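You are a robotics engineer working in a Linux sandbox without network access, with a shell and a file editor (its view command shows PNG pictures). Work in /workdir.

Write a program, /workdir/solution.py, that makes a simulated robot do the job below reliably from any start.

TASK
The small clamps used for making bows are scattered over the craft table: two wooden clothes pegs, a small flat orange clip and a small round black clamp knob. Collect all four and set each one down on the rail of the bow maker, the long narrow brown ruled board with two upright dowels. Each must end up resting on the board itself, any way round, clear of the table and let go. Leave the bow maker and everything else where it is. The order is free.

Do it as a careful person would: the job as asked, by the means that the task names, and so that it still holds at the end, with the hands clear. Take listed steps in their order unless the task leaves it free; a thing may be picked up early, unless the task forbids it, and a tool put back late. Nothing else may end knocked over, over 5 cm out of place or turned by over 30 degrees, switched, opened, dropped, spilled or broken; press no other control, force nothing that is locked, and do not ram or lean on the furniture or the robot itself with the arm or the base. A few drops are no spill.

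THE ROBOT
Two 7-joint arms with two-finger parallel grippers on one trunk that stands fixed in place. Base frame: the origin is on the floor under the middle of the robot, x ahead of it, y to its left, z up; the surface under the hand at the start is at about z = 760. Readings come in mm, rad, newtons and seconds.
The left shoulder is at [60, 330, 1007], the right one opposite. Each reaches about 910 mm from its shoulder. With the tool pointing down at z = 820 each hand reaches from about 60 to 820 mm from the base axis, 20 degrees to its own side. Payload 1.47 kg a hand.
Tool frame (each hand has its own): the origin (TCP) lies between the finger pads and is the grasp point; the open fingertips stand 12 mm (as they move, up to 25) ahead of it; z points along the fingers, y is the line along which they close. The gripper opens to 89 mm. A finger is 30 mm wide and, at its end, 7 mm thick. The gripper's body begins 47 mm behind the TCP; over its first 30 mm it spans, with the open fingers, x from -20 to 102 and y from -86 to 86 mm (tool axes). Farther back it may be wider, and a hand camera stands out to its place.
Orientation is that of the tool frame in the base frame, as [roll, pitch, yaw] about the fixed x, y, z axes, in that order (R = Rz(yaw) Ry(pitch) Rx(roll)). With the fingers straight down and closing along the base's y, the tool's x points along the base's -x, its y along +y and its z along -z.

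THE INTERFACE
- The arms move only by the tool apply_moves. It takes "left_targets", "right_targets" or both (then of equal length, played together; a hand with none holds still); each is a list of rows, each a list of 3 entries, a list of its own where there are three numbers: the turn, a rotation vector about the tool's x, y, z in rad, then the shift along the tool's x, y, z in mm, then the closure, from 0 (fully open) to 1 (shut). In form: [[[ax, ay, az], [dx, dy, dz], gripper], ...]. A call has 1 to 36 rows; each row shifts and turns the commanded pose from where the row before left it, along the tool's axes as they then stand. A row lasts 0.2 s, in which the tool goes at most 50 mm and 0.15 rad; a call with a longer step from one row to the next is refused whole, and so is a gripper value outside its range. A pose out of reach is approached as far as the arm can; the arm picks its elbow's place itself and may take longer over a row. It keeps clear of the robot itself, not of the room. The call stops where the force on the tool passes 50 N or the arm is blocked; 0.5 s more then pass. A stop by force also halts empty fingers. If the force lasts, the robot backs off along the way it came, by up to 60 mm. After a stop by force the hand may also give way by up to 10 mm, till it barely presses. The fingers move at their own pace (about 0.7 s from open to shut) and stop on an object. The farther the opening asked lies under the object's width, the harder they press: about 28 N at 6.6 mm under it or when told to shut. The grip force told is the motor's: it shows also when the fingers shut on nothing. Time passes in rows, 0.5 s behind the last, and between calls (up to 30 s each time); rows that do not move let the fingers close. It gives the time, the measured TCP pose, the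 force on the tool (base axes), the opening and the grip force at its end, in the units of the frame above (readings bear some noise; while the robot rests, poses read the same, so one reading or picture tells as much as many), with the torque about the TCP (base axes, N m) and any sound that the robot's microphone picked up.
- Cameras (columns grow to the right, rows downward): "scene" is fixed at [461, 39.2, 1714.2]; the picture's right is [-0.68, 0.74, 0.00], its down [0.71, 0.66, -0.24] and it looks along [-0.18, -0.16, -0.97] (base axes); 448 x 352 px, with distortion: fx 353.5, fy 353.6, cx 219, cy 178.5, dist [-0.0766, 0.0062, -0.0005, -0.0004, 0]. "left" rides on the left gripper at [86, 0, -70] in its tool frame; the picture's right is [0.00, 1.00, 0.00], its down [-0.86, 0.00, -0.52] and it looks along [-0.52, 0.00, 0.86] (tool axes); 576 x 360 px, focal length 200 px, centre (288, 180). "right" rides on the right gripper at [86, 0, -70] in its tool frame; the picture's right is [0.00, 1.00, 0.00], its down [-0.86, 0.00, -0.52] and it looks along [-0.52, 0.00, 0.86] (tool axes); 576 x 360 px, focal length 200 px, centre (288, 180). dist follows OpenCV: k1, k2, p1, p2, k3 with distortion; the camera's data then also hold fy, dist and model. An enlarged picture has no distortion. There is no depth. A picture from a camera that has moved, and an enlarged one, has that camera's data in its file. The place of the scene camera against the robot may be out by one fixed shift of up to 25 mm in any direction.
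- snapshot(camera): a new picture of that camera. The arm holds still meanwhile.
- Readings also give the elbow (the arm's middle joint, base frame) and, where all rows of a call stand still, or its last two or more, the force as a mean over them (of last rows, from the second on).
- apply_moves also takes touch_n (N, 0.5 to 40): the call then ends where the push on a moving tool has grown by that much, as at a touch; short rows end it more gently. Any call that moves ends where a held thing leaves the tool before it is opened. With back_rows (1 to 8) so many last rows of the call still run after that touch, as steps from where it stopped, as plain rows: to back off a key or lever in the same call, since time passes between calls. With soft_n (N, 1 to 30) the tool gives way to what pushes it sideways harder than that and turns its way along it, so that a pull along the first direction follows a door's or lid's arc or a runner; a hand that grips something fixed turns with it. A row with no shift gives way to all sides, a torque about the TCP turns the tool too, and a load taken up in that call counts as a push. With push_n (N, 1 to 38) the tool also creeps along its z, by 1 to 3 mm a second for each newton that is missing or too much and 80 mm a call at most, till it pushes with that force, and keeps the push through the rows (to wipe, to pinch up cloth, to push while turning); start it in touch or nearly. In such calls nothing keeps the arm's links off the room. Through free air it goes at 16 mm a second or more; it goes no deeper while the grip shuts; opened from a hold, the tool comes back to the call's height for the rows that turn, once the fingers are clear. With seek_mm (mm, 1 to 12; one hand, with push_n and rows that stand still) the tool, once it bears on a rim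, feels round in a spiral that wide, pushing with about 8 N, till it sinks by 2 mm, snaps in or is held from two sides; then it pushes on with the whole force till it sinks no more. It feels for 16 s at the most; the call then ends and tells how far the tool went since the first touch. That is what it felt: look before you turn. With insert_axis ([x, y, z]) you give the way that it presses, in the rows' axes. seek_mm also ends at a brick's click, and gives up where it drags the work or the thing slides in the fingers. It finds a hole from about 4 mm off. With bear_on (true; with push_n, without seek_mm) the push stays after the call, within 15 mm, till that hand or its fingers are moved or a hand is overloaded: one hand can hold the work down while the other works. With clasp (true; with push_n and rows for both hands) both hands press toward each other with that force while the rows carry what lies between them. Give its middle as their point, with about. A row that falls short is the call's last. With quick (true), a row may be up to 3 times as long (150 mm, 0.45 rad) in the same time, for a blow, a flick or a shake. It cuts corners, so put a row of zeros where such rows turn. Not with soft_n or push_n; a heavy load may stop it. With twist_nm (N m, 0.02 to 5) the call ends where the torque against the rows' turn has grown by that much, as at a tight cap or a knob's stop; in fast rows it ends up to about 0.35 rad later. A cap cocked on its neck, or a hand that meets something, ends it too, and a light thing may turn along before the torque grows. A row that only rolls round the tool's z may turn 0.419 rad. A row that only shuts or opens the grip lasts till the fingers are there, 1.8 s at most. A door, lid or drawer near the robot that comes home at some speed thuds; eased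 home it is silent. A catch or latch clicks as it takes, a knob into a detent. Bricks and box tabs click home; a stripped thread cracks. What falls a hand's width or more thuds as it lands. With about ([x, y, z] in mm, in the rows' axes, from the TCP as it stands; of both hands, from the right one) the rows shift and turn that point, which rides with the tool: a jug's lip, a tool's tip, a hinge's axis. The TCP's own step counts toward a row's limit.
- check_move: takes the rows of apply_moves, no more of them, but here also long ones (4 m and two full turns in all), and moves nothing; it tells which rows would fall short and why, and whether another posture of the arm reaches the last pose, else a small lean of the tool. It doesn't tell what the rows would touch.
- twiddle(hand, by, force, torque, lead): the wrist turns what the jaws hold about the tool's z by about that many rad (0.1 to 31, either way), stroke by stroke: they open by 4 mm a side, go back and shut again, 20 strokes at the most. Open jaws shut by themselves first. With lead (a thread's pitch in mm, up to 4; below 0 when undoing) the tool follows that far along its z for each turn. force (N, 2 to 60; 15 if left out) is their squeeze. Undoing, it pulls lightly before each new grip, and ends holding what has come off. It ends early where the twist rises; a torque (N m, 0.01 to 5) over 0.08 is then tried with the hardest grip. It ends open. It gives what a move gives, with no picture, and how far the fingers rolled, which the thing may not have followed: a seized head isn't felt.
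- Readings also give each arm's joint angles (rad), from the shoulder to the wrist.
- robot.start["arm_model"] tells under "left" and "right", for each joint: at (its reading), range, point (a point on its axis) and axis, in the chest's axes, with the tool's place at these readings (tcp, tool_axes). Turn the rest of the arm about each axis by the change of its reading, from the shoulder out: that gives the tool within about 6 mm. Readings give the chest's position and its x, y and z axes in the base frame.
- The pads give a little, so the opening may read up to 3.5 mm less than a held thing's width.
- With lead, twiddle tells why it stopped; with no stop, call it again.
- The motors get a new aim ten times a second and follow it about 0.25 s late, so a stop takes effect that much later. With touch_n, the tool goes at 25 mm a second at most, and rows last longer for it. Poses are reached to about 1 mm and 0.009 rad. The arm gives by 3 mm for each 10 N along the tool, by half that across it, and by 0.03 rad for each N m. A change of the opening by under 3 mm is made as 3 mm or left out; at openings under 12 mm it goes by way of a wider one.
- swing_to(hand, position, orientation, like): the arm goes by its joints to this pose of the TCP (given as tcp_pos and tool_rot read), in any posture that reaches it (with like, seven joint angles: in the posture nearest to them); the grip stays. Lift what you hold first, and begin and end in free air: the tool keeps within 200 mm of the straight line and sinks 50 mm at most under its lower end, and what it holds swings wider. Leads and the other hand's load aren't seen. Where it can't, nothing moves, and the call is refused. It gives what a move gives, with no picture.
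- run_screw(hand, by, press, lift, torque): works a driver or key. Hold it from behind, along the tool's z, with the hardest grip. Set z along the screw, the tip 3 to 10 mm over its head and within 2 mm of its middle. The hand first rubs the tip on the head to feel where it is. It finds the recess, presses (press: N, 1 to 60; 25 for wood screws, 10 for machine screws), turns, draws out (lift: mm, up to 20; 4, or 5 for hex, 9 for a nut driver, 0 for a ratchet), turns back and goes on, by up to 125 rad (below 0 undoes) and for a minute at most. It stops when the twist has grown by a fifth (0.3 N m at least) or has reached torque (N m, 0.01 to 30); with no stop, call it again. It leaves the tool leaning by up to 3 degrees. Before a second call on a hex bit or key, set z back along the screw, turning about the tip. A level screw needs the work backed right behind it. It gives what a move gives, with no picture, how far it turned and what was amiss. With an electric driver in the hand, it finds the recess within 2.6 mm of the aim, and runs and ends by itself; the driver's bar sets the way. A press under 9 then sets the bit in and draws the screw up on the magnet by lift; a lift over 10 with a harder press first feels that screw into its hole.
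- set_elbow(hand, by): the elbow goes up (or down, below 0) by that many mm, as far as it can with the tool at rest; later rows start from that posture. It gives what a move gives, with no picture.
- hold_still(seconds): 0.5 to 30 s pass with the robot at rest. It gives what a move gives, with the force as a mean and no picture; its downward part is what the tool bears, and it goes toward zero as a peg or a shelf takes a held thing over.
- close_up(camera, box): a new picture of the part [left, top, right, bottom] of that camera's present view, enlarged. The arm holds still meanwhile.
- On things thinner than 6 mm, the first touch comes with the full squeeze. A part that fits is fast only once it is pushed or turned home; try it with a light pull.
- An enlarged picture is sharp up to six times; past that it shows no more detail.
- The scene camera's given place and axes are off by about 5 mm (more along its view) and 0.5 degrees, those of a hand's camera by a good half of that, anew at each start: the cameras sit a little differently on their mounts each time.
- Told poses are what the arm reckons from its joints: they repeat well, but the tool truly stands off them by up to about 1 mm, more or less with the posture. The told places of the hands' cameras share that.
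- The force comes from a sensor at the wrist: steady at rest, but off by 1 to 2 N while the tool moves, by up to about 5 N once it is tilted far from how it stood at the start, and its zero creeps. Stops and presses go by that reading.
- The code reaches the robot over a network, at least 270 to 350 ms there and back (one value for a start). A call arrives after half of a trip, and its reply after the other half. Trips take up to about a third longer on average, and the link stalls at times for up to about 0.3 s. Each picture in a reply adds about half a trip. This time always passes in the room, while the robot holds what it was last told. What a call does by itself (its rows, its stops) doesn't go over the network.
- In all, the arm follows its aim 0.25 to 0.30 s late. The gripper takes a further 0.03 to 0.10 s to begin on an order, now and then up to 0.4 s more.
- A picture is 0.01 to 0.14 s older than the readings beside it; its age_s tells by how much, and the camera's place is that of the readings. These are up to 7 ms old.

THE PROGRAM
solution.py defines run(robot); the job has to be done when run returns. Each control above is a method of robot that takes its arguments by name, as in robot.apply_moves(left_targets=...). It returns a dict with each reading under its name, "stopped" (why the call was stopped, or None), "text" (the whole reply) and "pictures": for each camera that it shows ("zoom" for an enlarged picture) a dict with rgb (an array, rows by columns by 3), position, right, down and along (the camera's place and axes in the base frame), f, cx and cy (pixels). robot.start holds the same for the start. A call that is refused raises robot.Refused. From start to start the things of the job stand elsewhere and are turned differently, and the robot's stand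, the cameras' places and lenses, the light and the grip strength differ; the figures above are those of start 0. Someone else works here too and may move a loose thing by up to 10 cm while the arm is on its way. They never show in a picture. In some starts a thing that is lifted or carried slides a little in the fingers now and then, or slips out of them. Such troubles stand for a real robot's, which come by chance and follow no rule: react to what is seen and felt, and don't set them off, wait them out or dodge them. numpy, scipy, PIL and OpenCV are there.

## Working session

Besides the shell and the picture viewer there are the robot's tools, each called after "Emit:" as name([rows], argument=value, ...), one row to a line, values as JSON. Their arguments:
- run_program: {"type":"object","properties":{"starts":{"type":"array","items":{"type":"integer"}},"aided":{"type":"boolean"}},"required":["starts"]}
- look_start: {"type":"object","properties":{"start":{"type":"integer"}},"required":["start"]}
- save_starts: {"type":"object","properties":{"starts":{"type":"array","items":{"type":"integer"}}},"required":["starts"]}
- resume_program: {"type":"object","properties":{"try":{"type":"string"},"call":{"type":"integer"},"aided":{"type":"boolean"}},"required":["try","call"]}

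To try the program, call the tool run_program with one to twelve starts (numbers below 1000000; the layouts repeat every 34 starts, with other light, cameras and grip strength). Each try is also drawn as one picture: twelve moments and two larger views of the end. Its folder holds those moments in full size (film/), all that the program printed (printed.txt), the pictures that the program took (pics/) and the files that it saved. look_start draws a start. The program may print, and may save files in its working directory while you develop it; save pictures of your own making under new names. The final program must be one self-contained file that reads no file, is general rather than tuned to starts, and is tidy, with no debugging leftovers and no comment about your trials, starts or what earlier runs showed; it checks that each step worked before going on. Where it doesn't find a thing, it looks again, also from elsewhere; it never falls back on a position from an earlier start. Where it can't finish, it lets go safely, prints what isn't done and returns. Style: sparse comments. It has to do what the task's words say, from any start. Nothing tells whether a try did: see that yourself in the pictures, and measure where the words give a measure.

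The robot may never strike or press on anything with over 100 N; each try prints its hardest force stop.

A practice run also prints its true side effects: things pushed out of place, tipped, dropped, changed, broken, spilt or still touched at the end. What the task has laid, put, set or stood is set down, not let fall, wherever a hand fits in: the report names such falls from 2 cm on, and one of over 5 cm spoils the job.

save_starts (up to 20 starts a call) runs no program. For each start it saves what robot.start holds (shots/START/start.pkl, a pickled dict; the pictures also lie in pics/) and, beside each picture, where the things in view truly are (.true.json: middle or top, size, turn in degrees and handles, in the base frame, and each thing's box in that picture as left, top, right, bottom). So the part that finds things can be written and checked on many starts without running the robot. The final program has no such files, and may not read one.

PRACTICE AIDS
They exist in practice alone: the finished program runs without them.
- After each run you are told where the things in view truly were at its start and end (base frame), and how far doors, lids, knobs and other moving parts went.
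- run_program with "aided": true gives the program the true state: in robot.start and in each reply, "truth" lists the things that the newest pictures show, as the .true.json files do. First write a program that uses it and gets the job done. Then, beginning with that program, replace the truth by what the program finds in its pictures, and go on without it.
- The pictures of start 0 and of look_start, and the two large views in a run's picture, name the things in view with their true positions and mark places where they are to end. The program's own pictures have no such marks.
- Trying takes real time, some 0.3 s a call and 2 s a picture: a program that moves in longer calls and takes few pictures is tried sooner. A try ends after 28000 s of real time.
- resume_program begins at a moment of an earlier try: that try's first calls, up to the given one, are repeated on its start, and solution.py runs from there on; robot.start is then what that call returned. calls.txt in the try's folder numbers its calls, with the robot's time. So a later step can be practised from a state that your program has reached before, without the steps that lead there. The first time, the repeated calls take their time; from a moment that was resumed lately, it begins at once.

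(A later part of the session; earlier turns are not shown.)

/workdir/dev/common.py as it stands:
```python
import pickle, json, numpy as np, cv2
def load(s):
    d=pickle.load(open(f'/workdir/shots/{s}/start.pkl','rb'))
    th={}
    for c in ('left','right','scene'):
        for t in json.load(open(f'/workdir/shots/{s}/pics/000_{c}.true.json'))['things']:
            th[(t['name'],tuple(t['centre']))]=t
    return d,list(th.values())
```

Emit:
run_program(starts=[0], aided=true)

```text
start 0: the program ran to its end; ended at 44 s after 36 calls; force stops 0; side effects: none; picture: runs/004_start0/film.png
truly, at the start (base frame, mm): clothes peg middle [334.0, -279.0, 765.0], turned -149.0 degrees; bow maker middle [518.0, -35.0, 824.0], turned -89.0 degrees; clothes peg middle [419.0, -74.0, 765.0], turned 148.0 degrees; ribbon weight middle [433.0, 88.0, 765.0], turned 88.0 degrees; clamp knob middle [417.0, 245.0, 770.0], turned 124.0 degrees; glass jar middle [635.0, -143.0, 807.0], turned 90.0 degrees; jingle bell middle [621.0, -146.0, 774.0], turned 128.0 degrees; jingle bell middle [641.0, -165.0, 774.0], turned 170.0 degrees; jingle bell middle [640.0, -126.0, 774.0], turned 88.0 degrees; painted wood ornament middle [643.0, -235.0, 763.0], turned 90.0 degrees; box of gift tags middle [643.0, -319.0, 780.0], turned 90.0 degrees; jingle bell middle [661.0, -144.0, 774.0], turned -150.0 degrees; snowflake ribbon spool middle [636.0, 221.0, 793.0], turned 90.0 degrees; marker pen middle [400.0, 360.0, 769.0], turned 90.0 degrees
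truly, at the end (base frame, mm): clothes peg middle [334.0, -279.0, 765.0], turned -149.0 degrees; bow maker middle [518.0, -35.0, 824.0], turned -89.0 degrees; clothes peg middle [419.0, -74.0, 765.0], turned 148.0 degrees; ribbon weight middle [433.0, 88.0, 765.0], turned 88.0 degrees; clamp knob middle [417.0, 245.0, 770.0], turned 124.0 degrees; glass jar middle [635.0, -143.0, 807.0], turned 90.0 degrees; jingle bell middle [621.0, -146.0, 774.0], turned 128.0 degrees
truly, parts that move: wired end of the snowflake spool turns from 0 (shut) to 70 (open) degrees: -0.2 at the start, -0.2 to -0.2 on the way, -0.2 at the end; tool case lid turns from 0 (shut) to 110 (open) degrees: -0 at the start, -0 to -0 on the way, -0 at the end
0.5, 0.1, 0.4] [1.908, -0.761, -1.091, 2.346, 1.482, 0.469, -2.229] None [] 15.9
left [ 400.  -60. 1150.] -> [399.9, -59.8, 1149.9] [-2.772, -1.569, -1.941] 88.8 [0.6, 0.0, 0.1] [1.908, -0.763, -1.091, 2.347, 1.482, 0.469, -2.231] None [] 16.9
left [ 400.  -60. 1150.] -> [399.6, -59.8, 1149.7] [1.142, -1.566, 0.429] 39.6 [0.5, -0.1, -0.1] [1.911, -0.764, -1.094, 2.349, 1.492, 0.471, -2.236] None [] 18.9
left [ 400.  -60. 1150.] -> [399.6, -59.8, 1149.7] [-0.728, -1.569, 2.3] 39.6 [0.5, 0.3, -0.1] [1.911, -0.764, -1.094, 2.349, 1.492, 0.471, -2.244] None [] 19.9
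left [ 400.  -60. 1150.] -> [400.3, -60.6, 1149.7] [-0.782, -1.569, 2.354] 28.8 [0.3, 0.1, -0.1] [1.915, -0.763, -1.098, 2.346, 1.492, 0.471, -2.244] None [] 22.0
left [ 400.  -60. 1150.] -> [399.7, -59.7, 1150.6] [-0.832, -1.569, 2.405] 28.8 [0.2, 0.2, -0.1] [1.908, -0.764, -1.091, 2.347, 1.491, 0.471, -2.241] None [] 23.0
left [ 400.  -60. 1150.] -> [400.9, -60.4, 1150.5] [2.452, -1.566, -0.88] 12.7 [0.5, 0.2, 0.2] [1.908, -0.757, -1.091, 2.344, 1.484, 0.471, -2.224] None [] 25.0
left [ 400.  -60. 1150.] -> [400.1, -59.7, 1149.5] [-0.752, -1.567, 2.314] 12.7 [0.5, 0.1, 0.4] [1.911, -0.763, -1.101, 2.346, 1.477, 0.485, -2.234] None [] 26.1
left [ 400.  -60. 1150.] -> [400.1, -60.1, 1149.9] [-1.565, -0.004, -3.14] 88.8 [0.3, -0.3, 0.3] [1.161, -0.305, -0.606, 2.356, 1.761, 0.998, 2.505] None [] 34.4
left [ 400.  -60. 1150.] -> [400.1, -60.1, 1150.1] [-1.572, 0.003, -3.14] 88.8 [0.4, 0.2, 0.3] [1.159, -0.307, -0.602, 2.354, 1.754, 0.991, 2.505] None [] 35.5
left [ 400.  -60. 1150.] -> [400.5, -59.6, 1149.4] [-1.578, -0.002, 3.138] 39.6 [0.5, 0.1, 0.0] [1.159, -0.304, -0.604, 2.351, 1.742, 0.998, 2.517] None [] 37.0
left [ 400.  -60. 1150.] -> [400.5, -59.7, 1150.2] [-1.571, 0.005, 3.138] 39.6 [0.5, 0.0, 0.3] [1.159, -0.302, -0.606, 2.351, 1.749, 1.004, 2.505] None [] 38.0
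left [ 400.  -60. 1150.] -> [399.0, -59.9, 1150.4] [-1.564, -0.002, -3.138] 28.8 [0.4, 0.1, 0.0] [1.159, -0.311, -0.6, 2.36, 1.765, 0.991, 2.501] None [] 40.1
left [ 400.  -60. 1150.] -> [400.0, -60.6, 1149.5] [-1.578, -0.002, -3.137] 28.8 [0.5, 0.2, 0.2] [1.159, -0.309, -0.595, 2.354, 1.754, 0.983, 2.512] None [] 41.1
left [ 400.  -60. 1150.] -> [400.1, -59.8, 1150.9] [-1.564, -0.002, 3.14] 12.7 [0.1, 0.1, 0.3] [1.159, -0.304, -0.606, 2.354, 1.759, 1.004, 2.505] None [] 42.6
left [ 400.  -60. 1150.] -> [400.4, -59.8, 1149.2] [-1.571, 0.004, 3.14] 12.7 [0.3, 0.0, 0.1] [1.157, -0.302, -0.604, 2.354, 1.754, 1.002, 2.503] None [] 43.6
```

```bash
cd /workdir; head -14 runs/004_start0/printed.txt | cut -c1-900; python3 - <<'E'
import pickle,cv2,numpy as np
L=pickle.load(open('/workdir/runs/004_start0/log.pkl','rb'))
ims=[]
for i,(t,r) in enumerate(L):
    p=r['pictures']['zoom']; P,R=r['pose']
    ax=1 if i<4 else 0
    a=np.arange(-110,110,.5); z=np.arange(-200,40,.5)
    A,Z=np.meshgrid(a,z)
    W=P+A[...,None]*R[:,ax]+Z[...,None]*R[:,2]-p['position']
    d=W@p['along']; u=p['cx']+p['f']*(W@p['right'])/d; v=p['cy']+p['f']*(W@p['down'])/d
    im=cv2.remap(p['rgb'],u.astype('f4'),v.astype('f4'),1)
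    im=(255*(im/255.)**.55).astype('u1').copy()
    for k in range(-100,101,20): cv2.line(im,((k+110)*2,0),((k+110)*2,480),(0,255,255) if k else (255,0,0),1)
    for k in range(-200,40,25): cv2.line(im,(0,(k+200)*2),(440,(k+200)*2),(0,255,255) if k else (255,0,0),1)
    cv2.putText(im,str(r['gap']),(5,20),0,.6,(255,255,0),2)
    ims.append(im)
cv2.imwrite('/workdir/dev/a.png',np.vstack([np.hstack(ims[i:i+4]) for i in range(0,len(ims),4)])[:,:,::-1])
E
```

```text
right [ 260 -420 1100] -> [259.3, -420.3, 1099.8] [3.14, 0.002, 3.14] 88.8 [0.2, 0.2, 0.1] [0.963, -1.265, -0.525, 2.274, -0.56, 2.018, -2.616] None [] 2.3
['stopped', 'text', 'clock', 'left_tcp_pos', 'left_tool_rot', 'left_wrist_force', 'left_ft_torque', 'left_finger_gap', 'left_finger_force', 'left_joint angles', 'left_elbow', 'right_tcp_pos', 'right_tool_rot', 'right_wrist_force', 'right_ft_torque', 'right_finger_gap', 'right_finger_force', 'right_joint angles', 'right_elbow', "right joints allow a turn about the tool's z of", 'chest position', 'chest axes', 'truth', 'pictures']
left [400, 200, 850] 0 {'stopped': None, 'text': 'every row is in reach', 'every row is in reach': '', 'truth': [{'name': 'clothes peg', 'centre': [334.0, -279.0, 765.0], 'size': [72.0, 12.0, 10.0], 'yaw': -149.0, 'tilt': 0, 'foot_top_z': [760.0, 770.0]}, {'name': 'bow maker', 'centre': [518.0, -35.0, 824.0], 'size': [400.0, 66.0, 128.0], 'yaw': -89.0, 'tilt': 0, 'foot_top_z': [760.0, 888.0]}, {'name': 'clothes peg', 'centre': [419.0, -74.0, 765.0], 'size': [72.0, 12.0, 10.0], 'yaw': 148.0, 'tilt': 0, 'foot_top_z': [760.0, 770.0]}, {'name': 'ribbon weight', 'centre': [433.0, 88.0, 765.0], 'size': [12.0, 40.0, 10.0], 'yaw': 88.0, 'tilt': 0, 'foot_top_z': [760.0, 770.0]}, {'name': 'clamp knob', 'centre': [417.0, 245.0, 770.0], 'size':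 [24.0, 24.0, 20.0], 'yaw': 124.0, 'tilt': 0, 'foot_top_z': [760.0, 780.0]}, {'name': 'snowflake ribbon spool', 'centre': [636.0, 221.0, 793.0], 'size': [90.0
left [400, 200, 850] -0.9 {'stopped': None, 'text': 'every row is in reach', 'every row is in reach': '', 'truth': [{'name': 'clothes peg', 'centre': [334.0, -279.0, 765.0], 'size': [72.0, 12.0, 10.0], 'yaw': -149.0, 'tilt': 0, 'foot_top_z': [760.0, 770.0]}, {'name': 'bow maker', 'centre': [518.0, -35.0, 824.0], 'size': [400.0, 66.0, 128.0], 'yaw': -89.0, 'tilt': 0, 'foot_top_z': [760.0, 888.0]}, {'name': 'clothes peg', 'centre': [419.0, -74.0, 765.0], 'size': [72.0, 12.0, 10.0], 'yaw': 148.0, 'tilt': 0, 'foot_top_z': [760.0, 770.0]}, {'name': 'ribbon weight', 'centre': [433.0, 88.0, 765.0], 'size': [12.0, 40.0, 10.0], 'yaw': 88.0, 'tilt': 0, 'foot_top_z': [760.0, 770.0]}, {'name': 'clamp knob', 'centre': [417.0, 245.0, 770.0], 'size': [24.0, 24.0, 20.0], 'yaw': 124.0, 'tilt': 0, 'foot_top_z': [760.0, 780.0]}, {'name': 'snowflake ribbon spool', 'centre': [636.0, 221.0, 793.0], 'size': [9
left [400, 200, 850] 4.7 {'stopped': None, 'text': 'every row is in reach', 'every row is in reach': '', 'truth': [{'name': 'clothes peg', 'centre': [334.0, -279.0, 765.0], 'size': [72.0, 12.0, 10.0], 'yaw': -149.0, 'tilt': 0, 'foot_top_z': [760.0, 770.0]}, {'name': 'bow maker', 'centre': [518.0, -35.0, 824.0], 'size': [400.0, 66.0, 128.0], 'yaw': -89.0, 'tilt': 0, 'foot_top_z': [760.0, 888.0]}, {'name': 'clothes peg', 'centre': [419.0, -74.0, 765.0], 'size': [72.0, 12.0, 10.0], 'yaw': 148.0, 'tilt': 0, 'foot_top_z': [760.0, 770.0]}, {'name': 'ribbon weight', 'centre': [433.0, 88.0, 765.0], 'size': [12.0, 40.0, 10.0], 'yaw': 88.0, 'tilt': 0, 'foot_top_z': [760.0, 770.0]}, {'name': 'clamp knob', 'centre': [417.0, 245.0, 770.0], 'size':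 [24.0, 24.0, 20.0], 'yaw': 124.0, 'tilt': 0, 'foot_top_z': [760.0, 780.0]}, {'name': 'snowflake ribbon spool', 'centre': [636.0, 221.0, 793.0], 'size': [90
left [500, -400, 850] 0 {'stopped': None, 'text': 'left hand would fall short: row 1, 2, 3 (row 1: the arm is stretched; short by 182.0 mm and 0.0 rad; no clear posture reaches the last pose from here)', 'left hand would fall short': 'row 1, 2, 3 (row 1: the arm is stretched; short by 182.0 mm and 0.0 rad; no clear posture reaches the last pose from here)', 'truth': [{'name': 'clothes peg', 'centre': [334.0, -279.0, 765.0], 'size': [72.0, 12.0, 10.0], 'yaw': -149.0, 'tilt': 0, 'foot_top_z': [760.0, 770.0]}, {'name': 'bow maker', 'centre': [518.0, -35.0, 824.0], 'size': [400.0, 66.0, 128.0], 'yaw': -89.0, 'tilt': 0, 'foot_top_z': [760.0, 888.0]}, {'name': 'clothes peg', 'centre': [419.0, -74.0, 765.0], 'size': [72.0, 12.0, 10.0], 'yaw': 148.0, 'tilt': 0, 'foot_top_z': [760.0, 770.0]}, {'name': 'ribbon weight', 'centre': [433.0, 88.0, 765.0], 'size': [12.0, 40.0, 10.0], 'yaw': 88.0, 'tilt'
left [280, -400, 850] 0 {'stopped': None, 'text': 'left hand would fall short: row 1, 2, 3 (row 1: the arm would meet the other arm; short by 103.0 mm and 0.0 rad; no clear posture reaches the last pose from here; it does with the tool turned by [-0.524, 0.0, 0.0] rad about the base axes)', 'left hand would fall short': 'row 1, 2, 3 (row 1: the arm would meet the other arm; short by 103.0 mm and 0.0 rad; no clear posture reaches the last pose from here; it does with the tool turned by [-0.524, 0.0, 0.0] rad about the base axes)', 'truth': [{'name': 'clothes peg', 'centre': [334.0, -279.0, 765.0], 'size': [72.0, 12.0, 10.0], 'yaw': -149.0, 'tilt': 0, 'foot_top_z': [760.0, 770.0]}, {'name': 'bow maker', 'centre': [518.0, -35.0, 824.0],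 'size': [400.0, 66.0, 128.0], 'yaw': -89.0, 'tilt': 0, 'foot_top_z': [760.0, 888.0]}, {'name': 'clothes peg', 'centre': [419.0, -74.0, 765.0], 'size': [72.0
left [505 120 900] -> [505.5, 120.0, 899.6] [3.138, -0.004, 3.14] 17.5 [0.0, 0.1, -0.4] [0.759, 0.161, -0.332, 2.056, 0.063, 0.939, -2.747] None [] 6.2
left [515 120 815] -> [515.1, 119.2, 815.5] [-3.138, 0.004, -3.141] 17.5 [0.3, 0.2, 0.4] [0.756, 0.333, -0.333, 2.107, 0.166, 0.721, -2.826] None [] 7.7
left [515 120 795] -> [514.9, 120.2, 801.3] [-3.138, 0.004, 3.14] 17.5 [-0.1, 0.2, 0.8] [0.742, 0.363, -0.318, 2.114, 0.178, 0.686, -2.838] stopped in row 1 (left hand): the force on the tool changed by as much as was asked; the commanded pose now lies on the row's line, as far along as the tool got [] 9.5
left [ 450  120 1000] -> [450.0, 119.1, 999.4] [3.14, 0.002, -3.141] 17.5 [-0.3, 0.0, -0.2] [0.798, -0.112, -0.286, 2.065, -0.037, 1.183, -2.616] None [] 11.5
<frozen runpy>:88: UserWarning: Gimbal lock detected. Setting third angle to zero since it is not possible to uniquely determine all angles.
left [ 400.  -60. 1150.] -> [400.1, -60.1, 1150.2] [-2.803, -1.569, -1.91] 88.8 [0.5, 0.1, 0.4] [1.908, -0.761, -1.091, 2.346, 1.482, 0.469, -2.229] None [] 15.9
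left [ 400.  -60. 1150.] -> [399.9, -59.8, 1149.9] [-2.772, -1.569, -1.941] 88.8 [0.6, 0.0, 0.1] [1.908, -0.763, -1.091, 2.347, 1.482, 0.469, -2.231] None [] 16.9
```

View /workdir/dev/a.png

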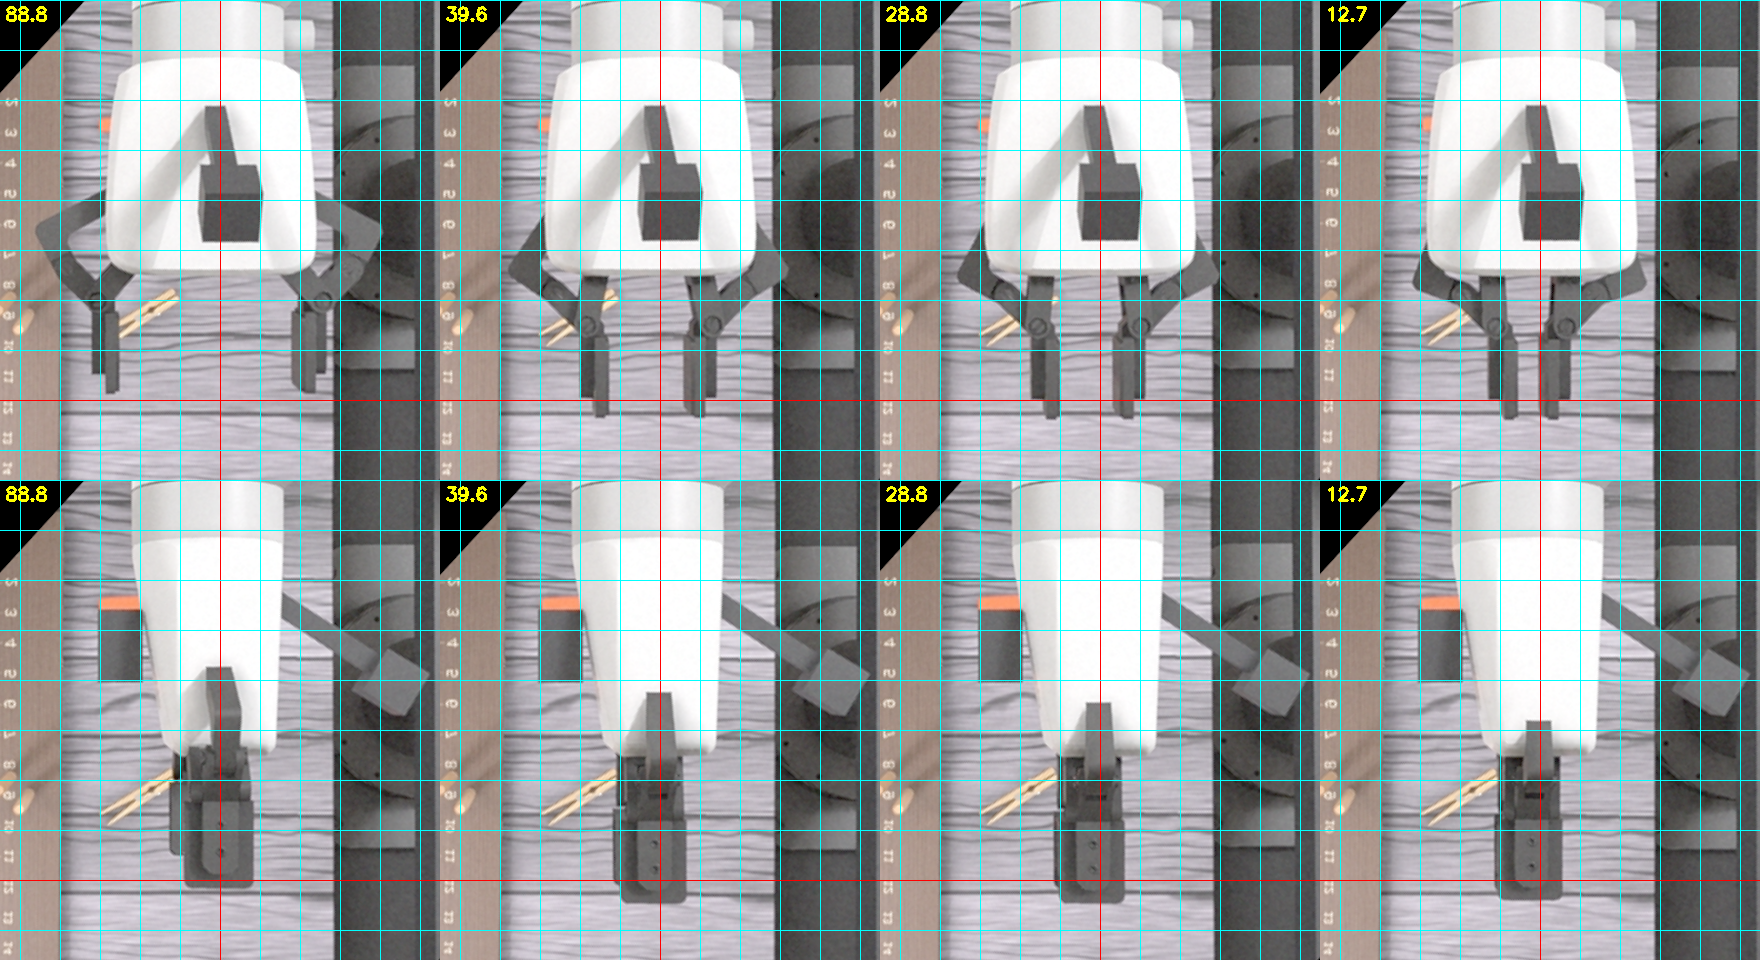

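```bash
cd /workdir; cat >> dev/common.py <<'E'
def proj(p,W):
    W=np.asarray(W,float)-p['position']; d=W@p['along']
    return p['cx']+p['f']*(W@p['right'])/d, p['cy']+p['f']*(W@p['down'])/d
def rect(p,z,x0=170,x1=720,y0=-600,y1=600,res=2.,img=None):
    X,Y=np.meshgrid(np.arange(x0,x1,res),np.arange(y0,y1,res),indexing='ij')
    u,v=proj(p,np.stack([X,Y,X*0+z],-1))
    return cv2.remap(p['rgb'] if img is None else img,u.astype('f4'),v.astype('f4'),cv2.INTER_LINEAR)
E
python3 - <<'E'
import sys; sys.path.insert(0,'dev')
from common import *
S={}
for s in range(34):
    d,th=load(s)
    print(s,d['left_tool_rot'],d['right_tool_rot'],d['left_joint angles'][6],d['right_joint angles'][6],d['left_finger_gap'],end=' | ')
    for c in('left','right'):
        p=d['pictures'][c]; im=p['rgb'].astype('f4')+4
        r=rect(p,760,300,550,-400,400,img=im); ok=r.min(2)>0
        lg=np.log(r[ok]); ref=np.median(np.stack([lg[:,0]-lg[:,1],lg[:,1]-lg[:,2],lg.mean(1)],1),0)
        print(np.round(ref,2),end='')
        F=np.log(im); F=np.stack([F[...,0]-F[...,1],F[...,1]-F[...,2],F.mean(2)],2)-ref
        for t in th:
            c0=np.array(t['centre']); a=np.radians(t['yaw']); e=np.array([np.cos(a),np.sin(a),0]); n=np.array([-e[1],e[0],0])
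            if t['name']=='bow maker': pts={'board':[c0*[1,1,0]+[0,0,776]+e*k+n*j for k in(-170,-120,-70,100,170) for j in (-15,15)]}
            elif t['name']=='clothes peg': pts={'peg':[c0+e*k+n*j for k in(-20,20) for j in(-3,3)]}
            elif t['name']=='ribbon weight': pts={'clip':[c0]}
            elif t['name']=='clamp knob': pts={'knob':[c0+[i,j,0] for i in(-4,4) for j in(-4,4)]}
            elif t['name']=='marker pen': pts={'cap':[c0+e*45]}
            else: continue
            for k,P in pts.items():
                u,v=proj(p,np.array(P)); m=(u>2)&(u<573)&(v>2)&(v<210)
                if not m.any(): continue
                V=F[np.round(v[m]).astype(int),np.round(u[m]).astype(int)]
                S.setdefault(k,[]).extend(V if k=='board' else [np.median(V,0)])
        lg=np.log(r[ok][::50]); S.setdefault('table',[]).extend(np.stack([lg[:,0]-lg[:,1],lg[:,1]-lg[:,2],lg.mean(1)],1)-ref)
    print()
np.set_printoptions(precision=2,suppress=True,linewidth=150)
for k,v in S.items():
    print(k,len(v)); print(np.percentile(np.array(v),[0,2,10,50,90,98,100],axis=0).T)
ims=[]
for s in (0,1,5,14,20,27):
    d,th=load(s); p=d['pictures']['left']; im=cv2.GaussianBlur(p['rgb'].astype('f4'),(0,0),.7)+4
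    F=np.log(im); F=np.stack([F[...,0]-F[...,1],F[...,1]-F[...,2],F.mean(2)],2)
    r=rect(p,760,300,550,-400,400,img=F); F-=np.median(r.reshape(-1,3),0)
    R=rect(p,770,img=F)
    ims.append(np.hstack([rect(p,770)]+[np.repeat(np.clip(128+g*x,0,255).astype('u1')[...,None],3,2) for g,x in((300,R[...,0]+R[...,1]-.2),(130,R[...,2]))]))
cv2.imwrite('dev/a.png',np.vstack(ims)[:,:,::-1])
E
```

```text
0 [3.142, 0.0, 3.141] [3.141, 0.0, -3.141] -2.464 -2.438 88.8 | [ 0.1  -0.07  4.63][ 0.07 -0.09  4.45]
1 [3.142, 0.002, 3.141] [3.141, 0.002, 3.141] -2.459 -2.416 88.9 | [0.1  0.05 4.79]Traceback (most recent call last):
  File "<stdin>", line 14, in <module>
KeyError: 'yaw'
```

View /workdir/dev/a.png

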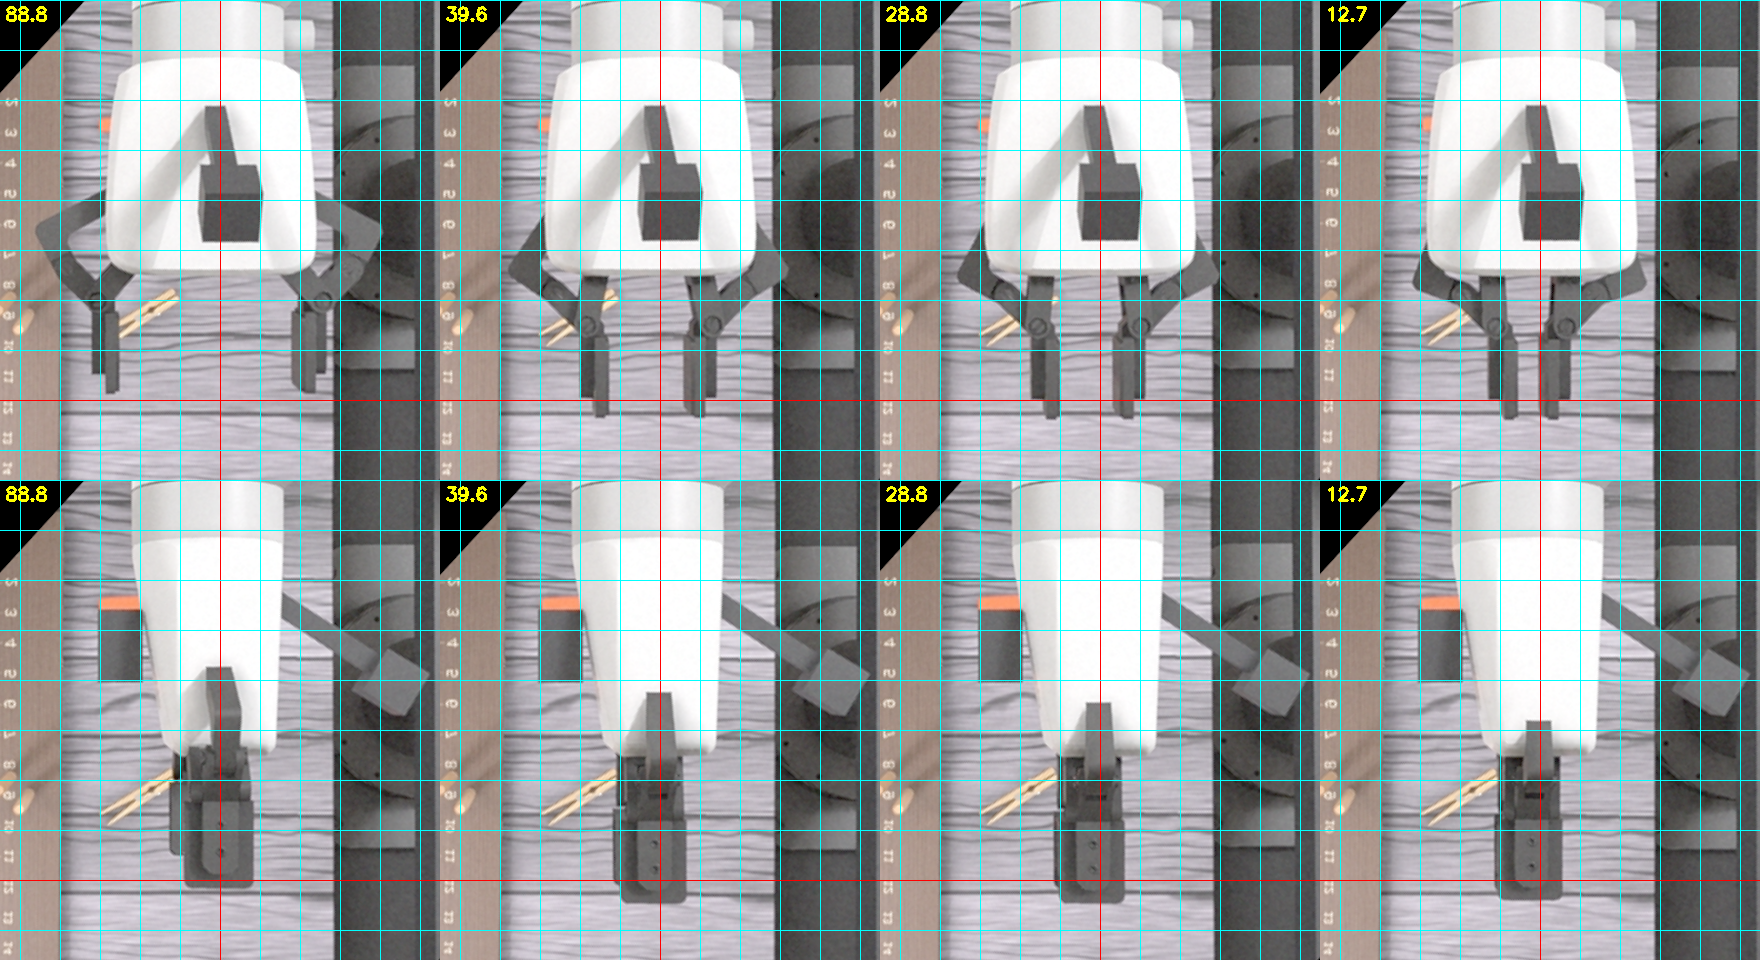

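```bash
cd /workdir; cat > dev/stats.py <<'E'
import sys; sys.path.insert(0,'dev')
from common import *
S={}; refs=[]; q=[]
for s in range(34):
    d,th=load(s)
    q.append([d['left_joint angles'][6],d['right_joint angles'][6],abs(d['left_tool_rot'][2]),abs(d['right_tool_rot'][2])])
    for c in('left','right'):
        p=d['pictures'][c]; im=p['rgb'].astype('f4')+4
        r=rect(p,760,300,550,-400,400,img=im); ok=r.min(2)>0
        lg=np.log(r[ok]); ref=np.median(np.stack([lg[:,0]-lg[:,1],lg[:,1]-lg[:,2],lg.mean(1)],1),0)
        refs.append(ref)
        F=np.log(im); F=np.stack([F[...,0]-F[...,1],F[...,1]-F[...,2],F.mean(2)],2)-ref
        for t in th:
            c0=np.array(t['centre']); a=np.radians(t.get('yaw',0)); e=np.array([np.cos(a),np.sin(a),0]); n=np.array([-e[1],e[0],0])
            if t['name']=='bow maker': pts={'board':[c0*[1,1,0]+[0,0,776]+e*k+n*j for k in(-170,-120,-70,100,170) for j in (-15,15)]}
            elif t['name']=='clothes peg': pts={'peg':[c0+e*k+n*j for k in(-20,20) for j in(-3,3)]}
            elif t['name']=='ribbon weight': pts={'clip':[c0]}
            elif t['name']=='clamp knob': pts={'knob':[c0+[i,j,0] for i in(-4,4) for j in(-4,4)]}
            elif t['name']=='marker pen': pts={'cap':[c0+e*45]}
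            else: continue
            for k,P in pts.items():
                u,v=proj(p,np.array(P)); m=(u>2)&(u<573)&(v>2)&(v<210)
                if not m.any(): continue
                V=F[np.round(v[m]).astype(int),np.round(u[m]).astype(int)]
                S.setdefault(k,[]).extend(V if k=='board' else [np.median(V,0)])
        lg=np.log(r[ok][::50]); S.setdefault('table',[]).extend(np.stack([lg[:,0]-lg[:,1],lg[:,1]-lg[:,2],lg.mean(1)],1)-ref)
np.set_printoptions(precision=2,suppress=True,linewidth=150)
S['ref']=refs
print(np.min(q,0),np.max(q,0))
for k,v in S.items():
    print(k,len(v)); print(np.percentile(np.array(v),[0,2,10,50,90,98,100],axis=0).T)
ims=[]
for s in (1,5,14,20):
    d,th=load(s); p=d['pictures']['left']; im=cv2.GaussianBlur(p['rgb'].astype('f4'),(0,0),.7)+4
    F=np.log(im); F=np.stack([F[...,0]-F[...,1],F[...,1]-F[...,2],F.mean(2)],2)
    r=rect(p,760,300,550,-400,400,img=F); F-=np.median(r.reshape(-1,3),0)
    k=dict(res=2.5); R=rect(p,770,img=F,**k)
    ims.append(np.hstack([rect(p,770,**k)]+[np.repeat(np.clip(128+g*x,0,255).astype('u1')[...,None],3,2) for g,x in((300,R[...,0]+R[...,1]-.2),(130,R[...,2]))]))
cv2.imwrite('dev/b.png',np.vstack(ims)[:,:,::-1])
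E
python3 dev/stats.py
```

```text
[-2.79 -2.62  3.14  3.14] [-2.33  2.58  3.14  3.14]
peg 128
[[-0.02  0.06  0.1   0.16  0.21  0.27  0.35]
 [ 0.08  0.17  0.24  0.35  0.5   0.61  0.73]
 [-0.88 -0.57 -0.26  0.15  0.42  0.56  0.62]]
board 675
[[-0.04 -0.    0.02  0.14  0.23  0.27  0.31]
 [ 0.04  0.06  0.08  0.18  0.27  0.33  0.46]
 [-0.9  -0.68 -0.53 -0.1   0.37  0.49  0.68]]
clip 65
[[ 0.11  0.19  0.42  0.74  0.87  0.91  0.99]
 [ 0.05  0.08  0.24  0.49  0.69  0.77  0.84]
 [-0.58 -0.35 -0.12  0.03  0.2   0.35  0.4 ]]
knob 57
[[-0.07 -0.04 -0.03 -0.01  0.04  0.07  0.17]
 [-0.01  0.01  0.03  0.07  0.1   0.15  0.26]
 [-1.93 -1.67 -1.45 -1.   -0.67 -0.53 -0.48]]
cap 45
[[ 0.5   0.64  0.7   0.9   0.98  1.01  1.03]
 [ 0.08  0.09  0.1   0.13  0.15  0.17  0.25]
 [-0.7  -0.66 -0.61 -0.37 -0.13  0.03  0.03]]
table 64452
[[-0.12 -0.04 -0.02 -0.    0.13  0.24  1.25]
 [-0.16 -0.03 -0.02 -0.    0.15  0.29  1.37]
 [-5.43 -0.87 -0.48  0.02  0.35  0.5   0.86]]
ref 68
[[-0.01  0.03  0.05  0.08  0.12  0.16  0.18]
 [-0.09 -0.09 -0.06 -0.03  0.01  0.04  0.05]
 [ 4.45  4.47  4.59  4.74  4.9   4.99  5.45]]
```

View /workdir/dev/b.png

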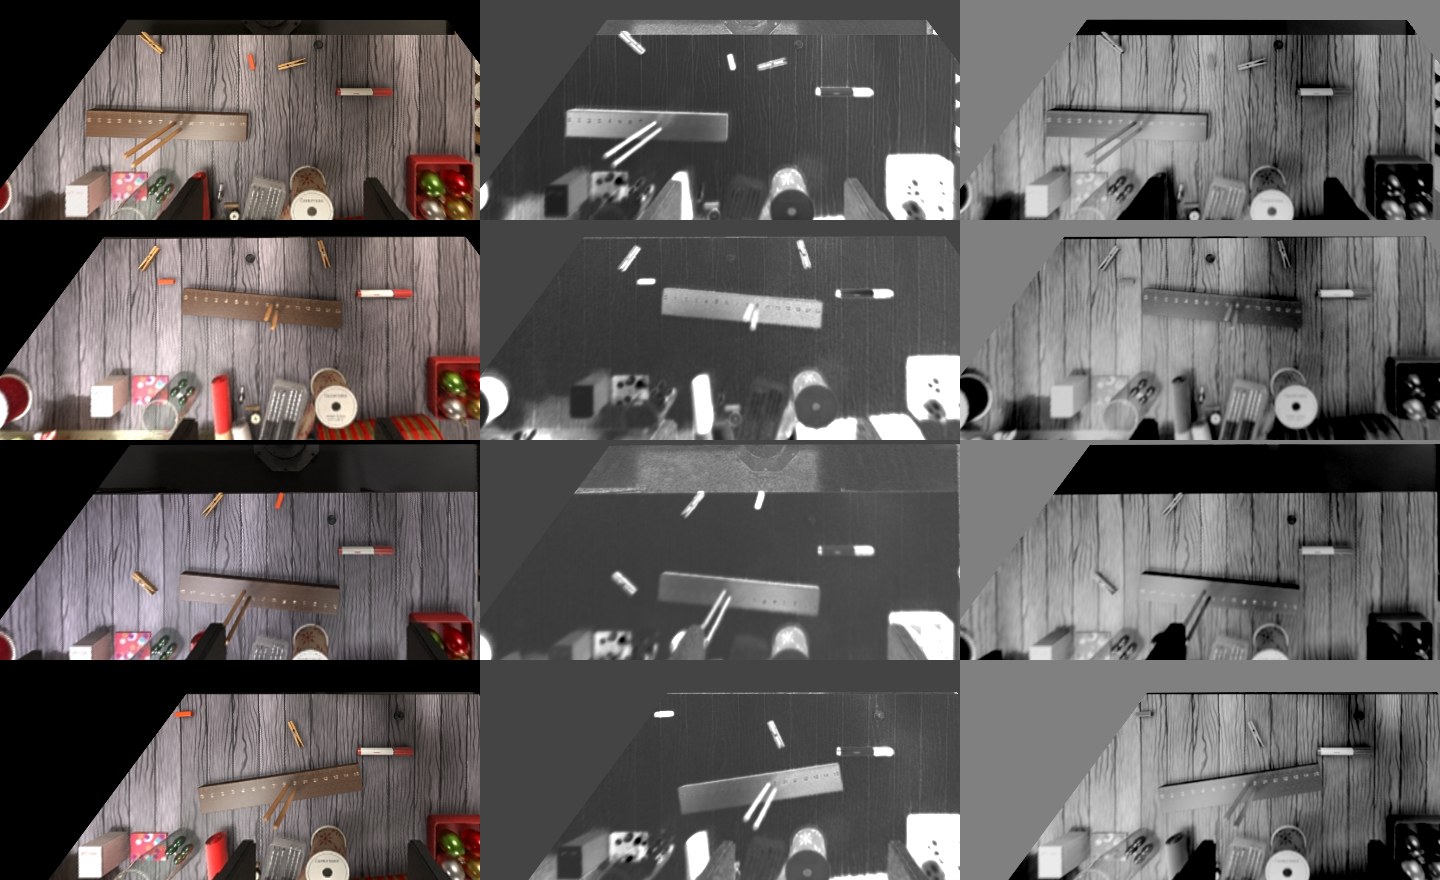

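```bash
cd /workdir; python3 - <<'E'
import sys; sys.path.insert(0,'dev')
from common import *
acc=0;n=0; near={}
U,V=np.meshgrid(np.arange(-70,70,.5),np.arange(-40,40,.5))
for s in range(34):
    d,th=load(s)
    b=[t for t in th if t['name']=='bow maker'][0]; a=np.radians(b['yaw']); e=np.array([np.cos(a),np.sin(a),0]); m=np.array([-e[1],e[0],0])
    for t in th:
        if t['name'] not in('bow maker','clothes peg','ribbon weight','clamp knob','jingle bell') and 'size' in t and 'foot_top_z' in t:
            q=np.array(t['centre'])-b['centre']; 
            if abs(q@e)<240: near.setdefault((t['name'],t['foot_top_z'][1]-760),[]).append(round(abs(q@m)-min(t['size'][:2])/2))
    for c in('left','right'):
        p=d['pictures'][c]; im=np.log(p['rgb'].astype('f4')+4); F=im[...,0]-im[...,2]
        F-=np.median(rect(p,760,300,550,-400,400,img=F))
        for z in range(785,885,8):
            u,v=proj(p,np.array(b['centre'])*[1,1,0]+[0,0,z]+U[...,None]*e+V[...,None]*m)
            acc=acc+np.clip(cv2.remap(F,u.astype('f4'),v.astype('f4'),1),0,.7); n+=1
acc/=n
for k in range(2):
    i=np.unravel_index(acc.argmax(),acc.shape); print(U[i],V[i],acc[i]); acc[np.hypot(U-U[i],V-V[i])<11]=0
for k,v in near.items(): print(k,sorted(v)[:6])
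E
python3 - <<'E'
import sys; sys.path.insert(0,'/workdir/dev')
from common import *
for s in range(34):
    d,th=load(s)
    if d['right_joint angles'][6]>0 or d['left_joint angles'][6]>0: print(s,d['right_joint angles'],d['right_elbow'],d['right_tcp_pos'],d['arm_model']['right']['axis'][6])
E
```

```text
22.5 10.0 0.6289706
35.5 -5.5 0.5906574
('glass jar', 95.0) [60, 66, 74, 77, 77, 79]
('painted wood ornament', 6.0) [84, 86, 89, 94, 101, 108]
('box of gift tags', 40.0) [90, 120, 142, 147, 161]
('silver light bulb', 17.0) [113, 123, 136, 145, 145, 145]
('snowflake ribbon spool', 66.0) [70, 91, 91, 91, 91, 91]
('rope offcut', 10.0) [185, 252]
('red mesh roll', 82.0) [204, 236]
('clear tool case', 26.0) [171, 179]
('embossing stylus', 14.0) [209, 212]
('star wood slice', 8.0) [202]
28 [-1.201, -0.499, 0.791, 2.175, 0.356, 1.349, 2.585] [55.9, -216.1, 1282.0] [431.3, -418.3, 1030.1] [-0.0016, 0.0003, -1.0]
```

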